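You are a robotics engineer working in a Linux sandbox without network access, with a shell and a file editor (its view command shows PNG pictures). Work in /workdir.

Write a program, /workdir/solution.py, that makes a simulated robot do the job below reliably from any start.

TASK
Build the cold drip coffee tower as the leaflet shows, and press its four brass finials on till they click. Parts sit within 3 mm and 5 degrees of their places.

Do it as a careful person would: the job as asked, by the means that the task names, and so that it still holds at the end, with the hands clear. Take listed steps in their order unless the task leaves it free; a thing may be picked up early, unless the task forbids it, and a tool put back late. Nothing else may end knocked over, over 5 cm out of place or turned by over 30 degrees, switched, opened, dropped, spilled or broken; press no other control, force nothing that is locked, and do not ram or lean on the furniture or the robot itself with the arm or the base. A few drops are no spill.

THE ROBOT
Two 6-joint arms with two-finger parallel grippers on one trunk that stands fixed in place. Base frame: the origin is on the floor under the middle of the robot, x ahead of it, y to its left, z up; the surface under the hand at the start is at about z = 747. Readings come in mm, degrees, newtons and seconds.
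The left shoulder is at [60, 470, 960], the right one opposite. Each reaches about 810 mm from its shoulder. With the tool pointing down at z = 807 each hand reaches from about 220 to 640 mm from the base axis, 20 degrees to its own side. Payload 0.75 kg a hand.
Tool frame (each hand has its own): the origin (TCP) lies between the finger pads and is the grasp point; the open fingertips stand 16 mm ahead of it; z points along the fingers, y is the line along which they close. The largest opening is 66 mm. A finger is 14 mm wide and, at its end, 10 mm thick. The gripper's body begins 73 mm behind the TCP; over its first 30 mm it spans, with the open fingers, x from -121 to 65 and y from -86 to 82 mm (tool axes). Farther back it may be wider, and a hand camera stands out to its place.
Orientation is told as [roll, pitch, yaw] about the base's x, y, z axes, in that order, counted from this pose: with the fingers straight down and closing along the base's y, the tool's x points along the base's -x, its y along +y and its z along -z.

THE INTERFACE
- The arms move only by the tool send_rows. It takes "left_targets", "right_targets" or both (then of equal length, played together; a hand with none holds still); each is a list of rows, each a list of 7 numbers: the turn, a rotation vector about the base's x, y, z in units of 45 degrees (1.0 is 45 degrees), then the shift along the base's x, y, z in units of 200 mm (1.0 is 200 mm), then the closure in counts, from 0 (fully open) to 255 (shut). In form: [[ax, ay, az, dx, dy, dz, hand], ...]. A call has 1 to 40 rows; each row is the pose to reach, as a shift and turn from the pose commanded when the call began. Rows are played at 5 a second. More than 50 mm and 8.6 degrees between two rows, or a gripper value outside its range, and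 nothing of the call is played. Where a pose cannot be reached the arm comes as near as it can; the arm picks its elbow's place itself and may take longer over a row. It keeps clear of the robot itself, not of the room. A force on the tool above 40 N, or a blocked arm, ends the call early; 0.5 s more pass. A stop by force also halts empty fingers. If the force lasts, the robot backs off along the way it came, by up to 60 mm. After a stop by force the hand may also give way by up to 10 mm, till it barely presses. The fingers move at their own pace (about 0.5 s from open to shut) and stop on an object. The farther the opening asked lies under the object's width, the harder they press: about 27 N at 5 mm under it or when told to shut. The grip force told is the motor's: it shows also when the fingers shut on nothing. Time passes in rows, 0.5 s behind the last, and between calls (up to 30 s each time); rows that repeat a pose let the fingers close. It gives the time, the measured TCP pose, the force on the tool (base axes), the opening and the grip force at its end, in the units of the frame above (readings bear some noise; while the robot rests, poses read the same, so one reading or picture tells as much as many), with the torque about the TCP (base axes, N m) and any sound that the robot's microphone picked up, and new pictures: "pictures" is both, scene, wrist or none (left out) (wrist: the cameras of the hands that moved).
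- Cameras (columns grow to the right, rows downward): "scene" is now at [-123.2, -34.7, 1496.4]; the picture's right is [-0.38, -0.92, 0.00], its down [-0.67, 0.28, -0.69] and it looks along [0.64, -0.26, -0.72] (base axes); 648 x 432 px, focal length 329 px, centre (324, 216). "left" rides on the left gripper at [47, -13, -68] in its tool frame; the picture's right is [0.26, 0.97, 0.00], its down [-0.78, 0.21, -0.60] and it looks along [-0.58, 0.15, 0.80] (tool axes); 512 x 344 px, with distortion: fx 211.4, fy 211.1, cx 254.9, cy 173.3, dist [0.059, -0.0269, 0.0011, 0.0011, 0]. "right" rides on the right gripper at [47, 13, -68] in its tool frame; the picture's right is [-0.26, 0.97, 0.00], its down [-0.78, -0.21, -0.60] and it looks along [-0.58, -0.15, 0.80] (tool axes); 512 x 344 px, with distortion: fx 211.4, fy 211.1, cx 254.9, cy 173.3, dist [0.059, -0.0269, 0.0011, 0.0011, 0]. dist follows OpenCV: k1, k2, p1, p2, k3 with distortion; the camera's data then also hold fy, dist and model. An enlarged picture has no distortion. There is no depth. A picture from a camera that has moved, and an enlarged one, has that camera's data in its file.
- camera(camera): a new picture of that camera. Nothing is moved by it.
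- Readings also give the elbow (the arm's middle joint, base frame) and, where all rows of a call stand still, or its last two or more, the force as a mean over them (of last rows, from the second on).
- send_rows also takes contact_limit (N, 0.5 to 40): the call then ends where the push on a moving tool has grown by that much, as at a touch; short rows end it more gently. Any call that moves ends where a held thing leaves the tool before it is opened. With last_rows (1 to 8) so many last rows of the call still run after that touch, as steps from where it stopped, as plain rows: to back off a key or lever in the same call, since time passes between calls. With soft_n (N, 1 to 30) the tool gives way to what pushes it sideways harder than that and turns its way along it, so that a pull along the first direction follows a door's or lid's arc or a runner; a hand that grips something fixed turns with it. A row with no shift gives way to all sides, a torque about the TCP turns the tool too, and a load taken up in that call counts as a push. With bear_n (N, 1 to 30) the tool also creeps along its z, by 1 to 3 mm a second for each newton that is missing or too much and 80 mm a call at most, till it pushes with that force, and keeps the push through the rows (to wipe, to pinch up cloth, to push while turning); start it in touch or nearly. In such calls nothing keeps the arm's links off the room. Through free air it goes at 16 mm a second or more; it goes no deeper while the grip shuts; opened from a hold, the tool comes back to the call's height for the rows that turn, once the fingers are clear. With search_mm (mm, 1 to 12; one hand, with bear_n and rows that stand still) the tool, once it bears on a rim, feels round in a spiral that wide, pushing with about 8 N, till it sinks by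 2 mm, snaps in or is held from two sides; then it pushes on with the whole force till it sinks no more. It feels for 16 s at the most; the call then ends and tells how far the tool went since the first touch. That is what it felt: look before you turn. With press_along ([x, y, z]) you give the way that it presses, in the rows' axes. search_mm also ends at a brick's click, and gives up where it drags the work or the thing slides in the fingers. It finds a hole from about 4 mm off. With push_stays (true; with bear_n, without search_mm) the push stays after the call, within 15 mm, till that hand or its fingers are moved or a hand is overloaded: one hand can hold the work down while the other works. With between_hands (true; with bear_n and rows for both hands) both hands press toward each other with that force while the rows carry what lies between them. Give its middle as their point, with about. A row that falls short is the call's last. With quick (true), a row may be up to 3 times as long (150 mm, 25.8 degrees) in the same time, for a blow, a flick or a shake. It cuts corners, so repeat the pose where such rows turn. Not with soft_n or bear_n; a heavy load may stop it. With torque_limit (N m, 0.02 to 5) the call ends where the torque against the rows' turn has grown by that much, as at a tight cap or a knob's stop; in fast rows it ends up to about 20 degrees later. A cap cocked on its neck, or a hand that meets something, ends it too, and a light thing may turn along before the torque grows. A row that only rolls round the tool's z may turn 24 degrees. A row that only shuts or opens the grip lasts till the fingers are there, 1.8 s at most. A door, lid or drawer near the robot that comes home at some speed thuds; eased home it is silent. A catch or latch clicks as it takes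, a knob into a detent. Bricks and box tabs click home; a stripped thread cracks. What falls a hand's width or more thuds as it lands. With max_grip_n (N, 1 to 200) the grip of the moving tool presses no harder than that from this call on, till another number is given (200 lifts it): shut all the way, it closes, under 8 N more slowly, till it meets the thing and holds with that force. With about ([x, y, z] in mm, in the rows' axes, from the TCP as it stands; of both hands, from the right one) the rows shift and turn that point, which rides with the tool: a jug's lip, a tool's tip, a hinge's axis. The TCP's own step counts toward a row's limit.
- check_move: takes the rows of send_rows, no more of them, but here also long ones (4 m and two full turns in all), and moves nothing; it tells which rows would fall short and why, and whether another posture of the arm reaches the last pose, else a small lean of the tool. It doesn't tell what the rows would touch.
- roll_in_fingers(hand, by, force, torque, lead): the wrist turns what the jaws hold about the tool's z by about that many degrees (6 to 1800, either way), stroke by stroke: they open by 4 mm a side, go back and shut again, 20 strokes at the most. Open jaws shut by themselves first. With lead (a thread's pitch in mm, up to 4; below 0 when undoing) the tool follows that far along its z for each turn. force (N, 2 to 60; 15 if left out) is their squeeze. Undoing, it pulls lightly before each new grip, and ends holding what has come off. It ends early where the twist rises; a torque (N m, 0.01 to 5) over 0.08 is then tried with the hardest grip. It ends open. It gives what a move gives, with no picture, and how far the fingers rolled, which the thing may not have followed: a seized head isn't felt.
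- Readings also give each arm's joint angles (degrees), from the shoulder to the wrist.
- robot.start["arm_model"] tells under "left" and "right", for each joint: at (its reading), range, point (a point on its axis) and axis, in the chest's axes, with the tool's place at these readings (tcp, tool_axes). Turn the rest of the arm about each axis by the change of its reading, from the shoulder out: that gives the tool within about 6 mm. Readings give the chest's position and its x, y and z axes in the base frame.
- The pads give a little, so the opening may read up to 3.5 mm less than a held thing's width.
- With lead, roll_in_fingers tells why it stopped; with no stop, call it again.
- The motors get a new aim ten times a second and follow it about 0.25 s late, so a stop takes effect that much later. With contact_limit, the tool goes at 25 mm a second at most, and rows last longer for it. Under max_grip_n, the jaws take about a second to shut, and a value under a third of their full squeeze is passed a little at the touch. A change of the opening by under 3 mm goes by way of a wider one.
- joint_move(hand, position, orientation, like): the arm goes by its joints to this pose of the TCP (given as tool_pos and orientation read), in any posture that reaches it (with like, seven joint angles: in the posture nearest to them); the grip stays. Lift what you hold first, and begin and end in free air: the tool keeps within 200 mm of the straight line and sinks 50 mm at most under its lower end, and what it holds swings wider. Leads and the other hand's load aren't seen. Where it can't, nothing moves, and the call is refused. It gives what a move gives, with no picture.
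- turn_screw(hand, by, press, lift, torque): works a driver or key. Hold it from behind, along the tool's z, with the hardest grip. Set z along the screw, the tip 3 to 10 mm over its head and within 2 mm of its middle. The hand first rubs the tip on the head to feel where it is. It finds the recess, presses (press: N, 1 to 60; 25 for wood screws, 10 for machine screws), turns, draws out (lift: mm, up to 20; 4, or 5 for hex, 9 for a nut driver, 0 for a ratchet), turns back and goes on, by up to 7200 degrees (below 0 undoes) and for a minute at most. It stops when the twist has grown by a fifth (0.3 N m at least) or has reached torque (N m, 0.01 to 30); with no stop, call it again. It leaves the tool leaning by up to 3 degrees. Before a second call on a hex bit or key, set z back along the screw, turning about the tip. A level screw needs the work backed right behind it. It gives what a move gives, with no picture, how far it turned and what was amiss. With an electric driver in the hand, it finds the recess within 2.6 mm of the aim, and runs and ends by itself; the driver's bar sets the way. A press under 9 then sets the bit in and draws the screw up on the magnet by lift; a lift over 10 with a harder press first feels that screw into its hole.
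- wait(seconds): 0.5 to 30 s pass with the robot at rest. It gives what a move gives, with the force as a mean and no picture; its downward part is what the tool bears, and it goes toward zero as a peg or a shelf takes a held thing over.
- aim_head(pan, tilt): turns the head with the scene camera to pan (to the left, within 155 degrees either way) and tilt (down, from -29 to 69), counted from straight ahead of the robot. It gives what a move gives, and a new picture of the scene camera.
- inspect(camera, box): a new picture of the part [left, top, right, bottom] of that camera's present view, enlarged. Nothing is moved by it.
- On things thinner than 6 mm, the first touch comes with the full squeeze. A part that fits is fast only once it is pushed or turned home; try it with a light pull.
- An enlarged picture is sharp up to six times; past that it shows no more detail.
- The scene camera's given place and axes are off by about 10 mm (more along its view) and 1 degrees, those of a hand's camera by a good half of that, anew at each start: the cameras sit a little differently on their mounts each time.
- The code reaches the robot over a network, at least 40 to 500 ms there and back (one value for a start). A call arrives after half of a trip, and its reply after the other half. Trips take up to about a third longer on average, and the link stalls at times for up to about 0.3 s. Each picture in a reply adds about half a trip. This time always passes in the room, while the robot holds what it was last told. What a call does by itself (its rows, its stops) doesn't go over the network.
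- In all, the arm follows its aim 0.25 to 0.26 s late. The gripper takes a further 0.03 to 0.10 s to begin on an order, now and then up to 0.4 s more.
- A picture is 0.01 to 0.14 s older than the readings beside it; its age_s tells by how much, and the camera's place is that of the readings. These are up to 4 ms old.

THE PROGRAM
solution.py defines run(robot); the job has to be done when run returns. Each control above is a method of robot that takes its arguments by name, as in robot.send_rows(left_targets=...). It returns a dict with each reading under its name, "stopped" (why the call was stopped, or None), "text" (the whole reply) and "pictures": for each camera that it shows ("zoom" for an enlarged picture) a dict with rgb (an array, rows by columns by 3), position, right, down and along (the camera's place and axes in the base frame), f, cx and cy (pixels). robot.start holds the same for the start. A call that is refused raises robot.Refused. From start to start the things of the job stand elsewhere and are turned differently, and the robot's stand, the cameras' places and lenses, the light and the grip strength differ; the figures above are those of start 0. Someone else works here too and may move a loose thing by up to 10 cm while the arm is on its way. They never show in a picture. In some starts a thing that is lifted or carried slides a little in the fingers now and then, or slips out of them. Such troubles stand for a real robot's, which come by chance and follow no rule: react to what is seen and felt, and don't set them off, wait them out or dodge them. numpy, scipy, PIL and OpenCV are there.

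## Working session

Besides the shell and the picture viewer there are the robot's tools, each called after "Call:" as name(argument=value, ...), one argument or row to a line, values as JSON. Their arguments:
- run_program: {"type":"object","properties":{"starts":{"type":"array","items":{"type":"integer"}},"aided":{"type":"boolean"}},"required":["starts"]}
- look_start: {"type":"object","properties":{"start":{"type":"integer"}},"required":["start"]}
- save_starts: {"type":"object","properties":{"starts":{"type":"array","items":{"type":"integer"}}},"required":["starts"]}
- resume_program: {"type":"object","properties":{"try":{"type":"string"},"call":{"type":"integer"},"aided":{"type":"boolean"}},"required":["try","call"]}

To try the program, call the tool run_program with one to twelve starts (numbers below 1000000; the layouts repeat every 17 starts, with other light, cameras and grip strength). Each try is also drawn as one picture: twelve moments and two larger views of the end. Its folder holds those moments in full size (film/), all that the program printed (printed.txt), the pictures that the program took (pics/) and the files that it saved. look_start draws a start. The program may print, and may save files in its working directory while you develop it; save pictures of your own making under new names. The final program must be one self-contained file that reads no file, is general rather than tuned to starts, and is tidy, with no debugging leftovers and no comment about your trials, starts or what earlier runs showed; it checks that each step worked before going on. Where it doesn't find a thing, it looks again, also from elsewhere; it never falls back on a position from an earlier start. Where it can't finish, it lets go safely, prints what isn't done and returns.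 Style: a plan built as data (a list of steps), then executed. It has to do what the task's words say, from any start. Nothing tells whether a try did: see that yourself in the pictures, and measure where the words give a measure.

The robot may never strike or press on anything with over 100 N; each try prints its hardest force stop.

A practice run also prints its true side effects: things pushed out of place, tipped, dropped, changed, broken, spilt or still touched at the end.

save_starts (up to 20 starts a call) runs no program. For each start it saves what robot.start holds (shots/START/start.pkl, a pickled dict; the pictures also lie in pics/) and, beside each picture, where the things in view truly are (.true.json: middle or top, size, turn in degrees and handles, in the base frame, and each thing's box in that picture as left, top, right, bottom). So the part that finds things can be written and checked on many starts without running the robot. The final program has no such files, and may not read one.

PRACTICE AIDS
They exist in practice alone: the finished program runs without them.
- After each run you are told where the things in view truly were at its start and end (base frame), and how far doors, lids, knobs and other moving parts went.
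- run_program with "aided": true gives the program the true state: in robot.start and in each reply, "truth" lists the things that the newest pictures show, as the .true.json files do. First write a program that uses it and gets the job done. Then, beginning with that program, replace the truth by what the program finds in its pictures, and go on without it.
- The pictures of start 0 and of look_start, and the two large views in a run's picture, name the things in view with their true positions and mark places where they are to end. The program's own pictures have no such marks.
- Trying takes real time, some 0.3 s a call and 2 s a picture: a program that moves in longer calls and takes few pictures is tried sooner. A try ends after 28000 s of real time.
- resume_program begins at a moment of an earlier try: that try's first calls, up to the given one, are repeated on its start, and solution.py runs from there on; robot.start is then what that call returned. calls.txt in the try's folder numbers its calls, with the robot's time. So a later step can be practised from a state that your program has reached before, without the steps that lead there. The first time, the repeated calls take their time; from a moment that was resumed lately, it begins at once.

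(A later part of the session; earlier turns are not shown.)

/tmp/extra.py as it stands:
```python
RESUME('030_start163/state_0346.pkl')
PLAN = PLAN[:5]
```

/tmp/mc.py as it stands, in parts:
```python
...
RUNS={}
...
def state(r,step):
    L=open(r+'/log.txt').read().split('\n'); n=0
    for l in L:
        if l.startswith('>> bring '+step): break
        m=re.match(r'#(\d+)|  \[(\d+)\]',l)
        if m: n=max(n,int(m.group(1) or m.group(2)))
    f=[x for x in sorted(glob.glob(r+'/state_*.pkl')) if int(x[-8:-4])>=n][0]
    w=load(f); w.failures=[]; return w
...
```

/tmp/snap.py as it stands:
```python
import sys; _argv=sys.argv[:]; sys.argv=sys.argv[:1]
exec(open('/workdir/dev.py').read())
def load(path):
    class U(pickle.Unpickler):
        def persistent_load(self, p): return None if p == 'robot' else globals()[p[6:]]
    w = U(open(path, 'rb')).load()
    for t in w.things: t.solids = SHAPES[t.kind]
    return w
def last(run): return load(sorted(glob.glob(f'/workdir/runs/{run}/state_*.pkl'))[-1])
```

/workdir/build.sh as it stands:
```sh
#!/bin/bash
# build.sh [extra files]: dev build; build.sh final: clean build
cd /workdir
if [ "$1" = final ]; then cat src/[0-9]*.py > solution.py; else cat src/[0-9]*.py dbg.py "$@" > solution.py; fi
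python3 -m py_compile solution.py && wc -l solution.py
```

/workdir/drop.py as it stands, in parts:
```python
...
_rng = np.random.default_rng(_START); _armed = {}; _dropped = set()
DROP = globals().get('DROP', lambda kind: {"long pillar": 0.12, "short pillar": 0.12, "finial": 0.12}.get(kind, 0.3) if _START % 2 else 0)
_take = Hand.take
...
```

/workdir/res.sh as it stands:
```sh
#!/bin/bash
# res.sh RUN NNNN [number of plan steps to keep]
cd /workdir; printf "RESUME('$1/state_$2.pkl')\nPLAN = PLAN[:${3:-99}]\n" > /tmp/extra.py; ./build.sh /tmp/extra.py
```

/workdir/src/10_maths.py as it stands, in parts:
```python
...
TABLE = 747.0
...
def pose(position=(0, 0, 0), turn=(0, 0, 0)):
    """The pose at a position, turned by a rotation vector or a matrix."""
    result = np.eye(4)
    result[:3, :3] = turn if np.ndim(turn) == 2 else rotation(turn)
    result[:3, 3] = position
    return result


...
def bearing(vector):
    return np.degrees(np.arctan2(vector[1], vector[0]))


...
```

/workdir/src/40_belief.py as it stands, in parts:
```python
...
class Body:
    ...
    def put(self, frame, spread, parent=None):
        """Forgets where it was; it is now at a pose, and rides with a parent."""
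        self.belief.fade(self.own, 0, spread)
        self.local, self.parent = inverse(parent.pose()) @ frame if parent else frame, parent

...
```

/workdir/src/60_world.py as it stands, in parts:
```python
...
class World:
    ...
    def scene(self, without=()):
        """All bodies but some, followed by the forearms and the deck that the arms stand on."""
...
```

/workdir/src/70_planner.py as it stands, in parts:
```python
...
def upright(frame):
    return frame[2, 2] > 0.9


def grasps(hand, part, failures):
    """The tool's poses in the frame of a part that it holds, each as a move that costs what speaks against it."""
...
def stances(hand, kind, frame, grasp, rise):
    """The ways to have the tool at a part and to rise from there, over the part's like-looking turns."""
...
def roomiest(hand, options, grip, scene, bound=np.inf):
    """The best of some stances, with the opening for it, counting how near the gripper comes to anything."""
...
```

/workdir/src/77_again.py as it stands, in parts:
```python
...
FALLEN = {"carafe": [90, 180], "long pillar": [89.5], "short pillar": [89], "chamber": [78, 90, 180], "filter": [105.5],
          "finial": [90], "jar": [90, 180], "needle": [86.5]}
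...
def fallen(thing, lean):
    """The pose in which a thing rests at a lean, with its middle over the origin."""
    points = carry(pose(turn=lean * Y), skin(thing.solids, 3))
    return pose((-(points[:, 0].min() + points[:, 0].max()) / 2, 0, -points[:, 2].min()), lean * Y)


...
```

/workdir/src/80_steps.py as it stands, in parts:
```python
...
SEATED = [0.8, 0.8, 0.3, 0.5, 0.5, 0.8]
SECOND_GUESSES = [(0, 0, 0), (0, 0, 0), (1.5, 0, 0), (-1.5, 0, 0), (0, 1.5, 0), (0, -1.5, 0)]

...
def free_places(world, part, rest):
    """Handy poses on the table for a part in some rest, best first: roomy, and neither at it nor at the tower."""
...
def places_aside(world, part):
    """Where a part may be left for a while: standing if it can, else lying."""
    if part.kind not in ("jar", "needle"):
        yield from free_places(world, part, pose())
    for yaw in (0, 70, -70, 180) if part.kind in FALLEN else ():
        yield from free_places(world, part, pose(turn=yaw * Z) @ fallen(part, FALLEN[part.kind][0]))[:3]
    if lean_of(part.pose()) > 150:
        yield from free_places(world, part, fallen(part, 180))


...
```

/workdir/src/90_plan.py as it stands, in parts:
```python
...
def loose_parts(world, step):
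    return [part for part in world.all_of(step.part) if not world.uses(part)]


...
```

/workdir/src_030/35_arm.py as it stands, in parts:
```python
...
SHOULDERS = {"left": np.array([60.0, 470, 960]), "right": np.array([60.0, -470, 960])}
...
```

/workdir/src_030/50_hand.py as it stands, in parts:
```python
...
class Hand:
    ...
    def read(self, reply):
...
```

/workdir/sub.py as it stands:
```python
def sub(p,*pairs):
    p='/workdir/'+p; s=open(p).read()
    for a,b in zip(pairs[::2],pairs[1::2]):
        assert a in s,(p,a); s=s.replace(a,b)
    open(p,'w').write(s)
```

```bash
cd /workdir; grep -vE "^#|^  \[" runs/033_start163/log.txt | head -50
```

```text
>> find_again filter (cpu 1)
  guesses [349] scene 0.85[462. -73. 884.]L0 0.62[448. -73. 902.]L106 0.59[577. -91. 766.]L106 0.39[598. -91. 747.]L0 0.12[364. -16. 902.]L106 (cpu 6)
>> pin_down [462.4 -72.9 907.4]
  guesses [350] scene 0.83[462. -73. 884.]L0 0.54[447. -72. 902.]L106 0.19[449. -72. 902.]L106 0.12[455. -44. 910.]L106 0.03[454. -51. 924.]L2 (cpu 9)
  guesses [353] right 0.82[462. -75. 884.]L0 0.26[453. -81. 902.]L106 0.16[468. -81. 902.]L106 0.14[476. -60. 784.]L105 0.12[454. -92. 902.]L105 (cpu 11)
  guesses [357] left 0.87[462. -75. 884.]L0 0.61[453. -64. 902.]L106 0.20[488. -98. 902.]L106 0.12[ 471. -101.  884.]L0 0.07[454. -51. 924.]L2 (cpu 13)
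    joint 0.85 [462. -73. 884.]L0
    joint 0.31 [447. -72. 902.]L106
    joint 0.10 [449. -72. 902.]L106
    joint 0.10 [455. -44. 910.]L106
    joint 0.85 [462. -75. 884.]L0
    joint 0.19 [453. -81. 902.]L106
    joint 0.11 [468. -81. 902.]L106
    joint 0.00 [476. -60. 784.]L105
    joint 0.85 [462. -75. 884.]L0
    joint 0.27 [453. -64. 902.]L106
    joint 0.11 [488. -98. 902.]L106
    joint 0.03 [ 471. -101.  884.]L0
  == pinned True [461. -74. 886.]L1
>> bring carafe (cpu 15)
>> bring long pillars (cpu 15)
>> bring lower plate (cpu 15)
>> bring coffee chamber (cpu 15)
>> bring filter (cpu 15)
>> pick filter right tilt 20 h 39.5 jaw 28.6 cost 0.8 at [461.4 -73.5 885.8] (cpu 16)
>> place filter seat [443.7 -17.8 861.3] (cpu 17)
  == held filter q0.76 part-seat [ 0.9  0.1 71.6] lean 0.6 corr [ 0.3 -0.2  0.1 -0.3 -0.5 -0.1]
  == held filter q0.70 part-seat [-0.4  0.1 58.4] lean 0.4 corr [ 0.4 -0.3 -0.2 -0.3 -0.5 -0.1]
  == held filter q0.30 part-seat [-0.7  0.6 15.3] lean 0.9 corr [ 1.1  0.3 -2.   0.3 -1.4 -0.1]
  == FREE filter q0.77 part-seat [ 0.8  0.2 -0.1] lean 1.6 corr [ 0.9  0.1 -0.   0.9  0.8 -0. ]
left offsets [-0.4 -0.   0.4  0.1  0.8  1.2  5.8 -1.3  1.3] sag [-0.11, -1.24, -0.25, 0.04, -0.22, -0.2] [0.09, 1.02, 0.41, 0.14, 0.26, 0.14]
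right offsets [ 0.9  0.2  0.2 -5.2  1.4  0.1 -0.2  3.9  0.3] sag [0.06, -1.13, -0.37, 0.0, -0.09, 0.07] [0.14, 0.88, 0.35, 0.14, 0.13, 0.16]
```

```bash
cd /workdir; for r in $(grep -l "slipped" runs/*/printed.txt); do d=$(dirname $r); if ! grep -q "TEST DROP" $r; then echo "$d $(grep slipped $r | tr '\n' ' ') $(grep -c 'is built' $r)"; grep "left the tool" $d/log.txt | grep "^#" | cut -c1-70; fi; done; ls runs | wc -l
```

```text
runs/022_start109 The finial has slipped out.  1
#548 t943 send l x13 p[376.  347.8 810.6] F[-0.9 -1.   4.6] g0.0 18.5 
runs/023_start112 The chamber has slipped out.  1
#305 t680 send r x13 p[ 523.1 -378.3  886.3] F[4.5 0.4 2.2] g0.1 25.6 
runs/030_start131 The finial has slipped out.  1
#651 t1427 send l x13 p[298.4 136.1 824.1] F[ 1.5 -1.9  3.4] g0.1 25.7
runs/030_start160 The finial has slipped out.  1
#636 t1240 send l x13 p[577.6 296.6 833.5] F[0.  0.2 0.3] g0.3 23.9 st
runs/030_start163 The filter has slipped out.  0
#343 t701 send r x38 p[455.7 -49.9 980. ] F[12.6 12.7  2.7] g0.7 0.1 s
88
```

```bash
cd /workdir; cat > /tmp/free.py <<'EOF'
_n=__name__; __name__='x'; exec(open('/tmp/mc.py').read())
kind=_argv[1].replace('_',' '); step=[s for s in PLAN if s.part==kind][0]
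w=state(RUNS[list(RUNS)[0]],step.name); part=loose_parts(w,step)[0]
w.things=[part]
hand=w.hands['right']
for at in ((400,-400),(500,-350),(580,-350),(640,-300)):
  for yaw in (0,45,90,135,180):
    head=bearing(np.r_[at,0]-SHOULDERS['right'])
    part.put(pose((*at,TABLE),(head+yaw)*Z)@fallen(part,FALLEN[kind][0]),SEATED)
    sc=w.scene(w.hands.values()); o={}
    for m in grasps(hand,part,[]):
        pk=stances(hand,part.kind,part.pose(),m.grasp,60)
        o.setdefault(m.grip.floor,[]).append('-' if not pk else 'x' if (s:=roomiest(hand,pk,m.grip,sc)).frame is None else f'[{m.tilt}:{s.cost:.0f}]')
    print(at,yaw,*[f"{k}:{''.join(v)}" for k,v in o.items()])
EOF
time python3 /tmp/free.py filter;  python3 /tmp/free.py needle
```

```text
(400, -400) 0 39.5:------xxxxxxxxxx[101:1]x[112:2]x[122:4]x--[142:8]x
(400, -400) 45 39.5:--xxxxxxxxxxxxx[90:3][101:1][101:3][112:2][112:3][122:3][122:5][132:7]xxx
(400, -400) 90 39.5:--xxxxxxxxxxxxx[90:3][101:2][101:2][112:2][112:2][122:3][122:4][132:5]x[142:8]x
(400, -400) 135 39.5:--xxxxxxxxxxxxx[90:3][101:2][101:2][112:3][112:2][122:4][122:4][132:5]x[142:8]x
(400, -400) 180 39.5:--xxxxxxxxxxxxx[90:8]x[101:1]x[112:2]x[122:4]xxxx
(500, -350) 0 39.5:------------xxxx[101:1]x[112:1]x[122:2]x[132:10]xxx
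(500, -350) 45 39.5:------xxxxxxxxx[90:3][101:1][101:3][112:2][112:3][122:3][122:5][132:5]x[142:9]x
(500, -350) 90 39.5:--xxxxxxxxxxxxx[90:3][101:2][101:2][112:2][112:2][122:3][122:4][132:5]x[142:7]x
(500, -350) 135 39.5:--xxxxxxxxxxxxx[90:2][101:2][101:1][112:3][112:2][122:4][122:4][132:5]x[142:7]x
(500, -350) 180 39.5:--xxxxxxxx--xxx[90:2]x[101:1]x[112:2]x[122:4]xxxx
(580, -350) 0 39.5:----------------[101:2]x[112:1]x[122:2]x[132:4]xxx
(580, -350) 45 39.5:----------xxxxx[90:4][101:2][101:3][112:2][112:3][122:2][122:5][132:4]x[142:8]x
(580, -350) 90 39.5:--xxxxxxxxxxxxx[90:3][101:2][101:2][112:2][112:2][122:3][122:4][132:5]x[142:7]x
(580, -350) 135 39.5:--xxxxxxxxxxxxx[90:2][101:2][101:1][112:3][112:2][122:4][122:4][132:6]xxx
(580, -350) 180 39.5:--xxxxxxxx--xxx[90:2]x[101:1]x[112:2]x[122:4]----
(640, -300) 0 39.5:--------------------[122:2]x[132:4]x[142:7]x
(640, -300) 45 39.5:--------------xxxxx[112:8][122:3][122:5][132:4]x[142:7]x
(640, -300) 90 39.5:------xxxxxxxxxxxxxxxxxxxx
(640, -300) 135 39.5:---xxxxxxxxxxxx[90:2][101:3][101:2]xxxx----
(640, -300) 180 39.5:--xxxxxx--xxxxx[90:2]x[101:1]--------
(400, -400) 0 93:--xxxxxxxxxxxx[90:2]xxx--xxxxxx 95:--xxxxxx[62:2]x[70:1]x[79:1]x[90:0]x[101:1]x--xx[132:2]x[142:7]x
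(400, -400) 45 93:xxxxxxxxxxxxx[79:3][90:2][90:3]xxxxxxxxxx 95:xxx[38:4]x[46:3]x[54:3][62:2][62:3][70:1][70:2][79:1][79:2][90:1][90:2][101:1][101:2][112:3]xxxxxxx
(400, -400) 90 93:xxxxxxxxxxxxx[79:3][90:2][90:2]xxxxxxxxxx 95:xxx[38:4]x[46:3]x[54:3][62:2][62:2][70:1][70:2][79:1][79:1][90:1][90:1][101:2][101:2][112:2]x[122:3]x[132:4]x[142:9]x
(400, -400) 135 93:xxxxxxxxxxxxx[79:2][90:3][90:2]xxxxxxxxxx 95:xxxxxxxxx[62:3][70:3][70:2][79:2][79:1][90:2][90:1][101:2][101:1][112:3]x[122:3]x[132:4]x[142:8]x
(400, -400) 180 93:xxxxxxxx--xxx[79:2]x[90:2]xxxxxxxxxx 95:xxxxxxxxxxxxx[79:1][90:7][90:1]x[101:1]xxxxxxxx
(500, -350) 0 93:--------xxxxxx[90:2]xxxxx--xxxx 95:--------[62:4]x[70:1]x[79:1]x[90:0]x[101:1]x[112:2]x--[132:3]x[142:7]x
(500, -350) 45 93:----xxxxxxxxx[79:3][90:2][90:3]xxxxxxxxxx 95:----xxx[54:3][62:2][62:3][70:1][70:2][79:1][79:2][90:1][90:2][101:1][101:2][112:2]x[122:4]xxxxx
(500, -350) 90 93:xxxxxxxxxxxxx[79:3][90:2][90:2]xxxxxxxxxx 95:xxx[38:4]x[46:3]x[54:2][62:2][62:2][70:1][70:2][79:1][79:1][90:1][90:1][101:1][101:2][112:2]x[122:3]x[132:4]x[142:9]x
(500, -350) 135 93:xxxxxxxxxxxxx[79:2][90:3][90:2]xxxxxxxxxx 95:xxxxxxx[54:3][62:3][62:2][70:2][70:1][79:2][79:1][90:2][90:1][101:2][101:1][112:2]x[122:3]x[132:4]x[142:9]x
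(500, -350) 180 93:xxxxxx--xxxxx[79:2]x[90:2]xxxxxxxx-- 95:xxx[38:2]x[46:2]--xxx[70:1]x[79:1][90:7][90:0]x[101:1]xxxxxx--
(580, -350) 0 93:--------------[90:2]xxxxxxx-xxx 95:--------------[90:1]x[101:1]x[112:1]x[122:9]x--[142:7]x
(580, -350) 45 93:--------xxxxx[79:4][90:2][90:3]xxxxxxxxxx 95:--------xxxx[79:2][79:3][90:1][90:2][101:1][101:2][112:1]x[122:3]xxxxx
(580, -350) 90 93:xxxxxxxxxxxxx[79:3][90:2][90:2]xxxxxxxxxx 95:xxx[38:4]x[46:3]x[54:2][62:2][62:2][70:2][70:2][79:1][79:1][90:1][90:1][101:1][101:2][112:2]x[122:3]x[132:4]x[142:9]x
(580, -350) 135 93:xxxxxxxxxxxxx[79:2][90:3][90:2]xxxxxxxx-- 95:xxxxx[46:4]x[54:3][62:3][62:2][70:2][70:1][79:2][79:1][90:2][90:1][101:2][101:1][112:2]x[122:5]xxx--
(580, -350) 180 93:xxxxxx--xxxxx[79:2]x[90:2]xxxx------ 95:xxx[38:2]xx--x[62:2]x[70:1]x[79:1][90:7][90:0]x[101:1]xx------
(640, -300) 0 93:----------------x-xxxxx-xx 95:------------------[112:1]x[122:2]xx-[142:9]x
(640, -300) 45 93:------------xxxxxxxxxxxxxx 95:------------xxxxx[101:5][112:2]x[122:2]x[132:4]xxx
(640, -300) 90 93:--xxxxxxxxxxxxxxxxxxxxxxxx 95:--xxxxxxxxxxxx[90:6]xxxxxxxxxxx
(640, -300) 135 93:xxxxxxxxxxxxx[79:2][90:3][90:3]xxxx------ 95:xxx[38:5]x[46:3]x[54:2][62:3][62:1][70:2][70:1][79:2][79:1][90:2][90:1]xxxx------
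(640, -300) 180 93:xxxx--xxxxxxx[79:2]x[90:2]---------- 95:xxx[38:4]--x[54:5]x[62:1]x[70:1]x[79:1]x[90:1]----------
real	0m8.273s
user	0m8.066s
sys	0m0.076s
```

```bash
cd /workdir; cat > /tmp/e2.py <<'EOF'
exec(open('/workdir/sub.py').read())
sub('src/80_steps.py',
'''    """Where a part may be left for a while: standing if it can, else lying."""
    if part.kind not in ("jar", "needle"):
        yield from free_places(world, part, pose())
''',
'''    """Where a part may be left for a while: standing if it can, else tilted so that it rights itself, else lying."""
    if part.kind not in ("jar", "needle"):
        yield from free_places(world, part, pose())
    for yaw in (35, -35) if part.kind in RIGHTS_ITSELF and not upright(part.pose()) else ():
        yield from free_places(world, part, pose(turn=yaw * Z) @ fallen(part, RIGHTS_ITSELF[part.kind]))[:3]
''',
"SECOND_GUESSES =", 'RIGHTS_ITSELF = {"filter": 38, "carafe": 28}\nSECOND_GUESSES =')
EOF
python3 /tmp/e2.py; (timeout 280 python3 /tmp/mc.py filter 105.5 8 0 60 > /tmp/o1 &  timeout 280 python3 /tmp/mc.py long_pillar 89.5 8 0 120 > /tmp/o2; wait); cat /tmp/o1 /tmp/o2
```

```text
0 ok L16 lean105.5 at[ 460 -368] yaw6 r412 18s fil:r101/h39.5/6>38@[492-349] fil:r35/h39.5/1>0@[537-3]
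1 ok L10 lean105.5 at[ 417 -409] yaw342 r362 22s fil:r101/h39.5/10>38@[332-365] fil:r41/h39.5/2>0@[444-19]
2 ok L16 lean105.5 at[ 446 -338] yaw33 r408 57s fil:r90/h39.5/13>106@[493-363] fil:r101/h39.5/11>38@[492-177] fil:r35/h39.5/1>0@[537-3]
3 FAIL L15 lean105.5 at[ 328 -334] yaw210 r300 4s
4 ok L13 lean105.5 at[ 324 -409] yaw289 r271 21s fil:r101/h39.5/7>38@[332-318] fil:r28/h39.5/1>0@[465-12]
5 ok L9 lean105.5 at[ 360 -215] yaw103 r394 20s fil:r101/h39.5/9>38@[332-302] fil:r41/h39.5/2>0@[43524]
6 ok L10 lean105.5 at[ 375 -374] yaw135 r329 17s fil:r101/h39.5/10>38@[332-365] fil:r41/h39.5/2>0@[444-19]
7 FAIL L12 lean105.5 at[604 -62] yaw81 r680 4s
ok 6
0 FAIL L16 lean89.5 at[ 723 -203] yaw108 r715 30s lon:r46/h81/4>0@[59136] lon:r35/h81/2>0@[49652] lon:r28/h81/2>0@[575-58]
1 FAIL L10 lean89.5 at[ 747 -196] yaw283 r740 15s lon:r28/h81/2>0@[49329] lon:r28/h81/2>0@[39729] lon:r35/h81/3>0@[492-67]
2 FAIL L16 lean89.5 at[ 762 -160] yaw141 r767 12s lon:r46/h81/4>0@[59136] lon:r35/h81/2>0@[49652] lon:r28/h81/2>0@[575-58]
3 ok L15 lean89.5 at[ 606 -129] yaw210 r644 140s lon:r28/h81/2>0@[538-18] lon:r20/h81/2>0@[44713] lon:r20/h81/2>0@[507-109] lon:r70/h60/16>90@[334-148] lon:r90/h60/17>0@[416-77]
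4 LOOP L13 lean89.5 at[ 726 -147] yaw196 r740 28s lon:r35/h81/2>0@[49847] lon:r28/h81/2>0@[524-45] lon:r28/h81/2>0@[40621] cha:r46/h60/4>0@[380-212] sho:r20/h44/3>0@[400-312]
5 FAIL L9 lean89.5 at[ 655 -114] yaw147 r693 31s lon:r35/h81/2>0@[48371] lon:r28/h81/2>0@[38773] lon:r20/h81/2>0@[481-25]
6 FAIL L10 lean89.5 at[ 796 -118] yaw243 r816 6s lon:r28/h81/2>0@[49329] lon:r28/h81/2>0@[39729] lon:r35/h81/3>0@[492-67]
7 FAIL L12 lean89.5 at[ 751 -231] yaw81 r731 13s lon:r28/h81/2>0@[47063] lon:r20/h81/2>0@[37461] lon:r28/h81/2>0@[472-33]
ok 1
```

```bash
cd /workdir; sed -i 's/"long pillar": 0.12, "short pillar": 0.12/"long pillar": 0.04, "short pillar": 0.06/' drop.py; ./build.sh drop.py
```

```text
2169 solution.py
```

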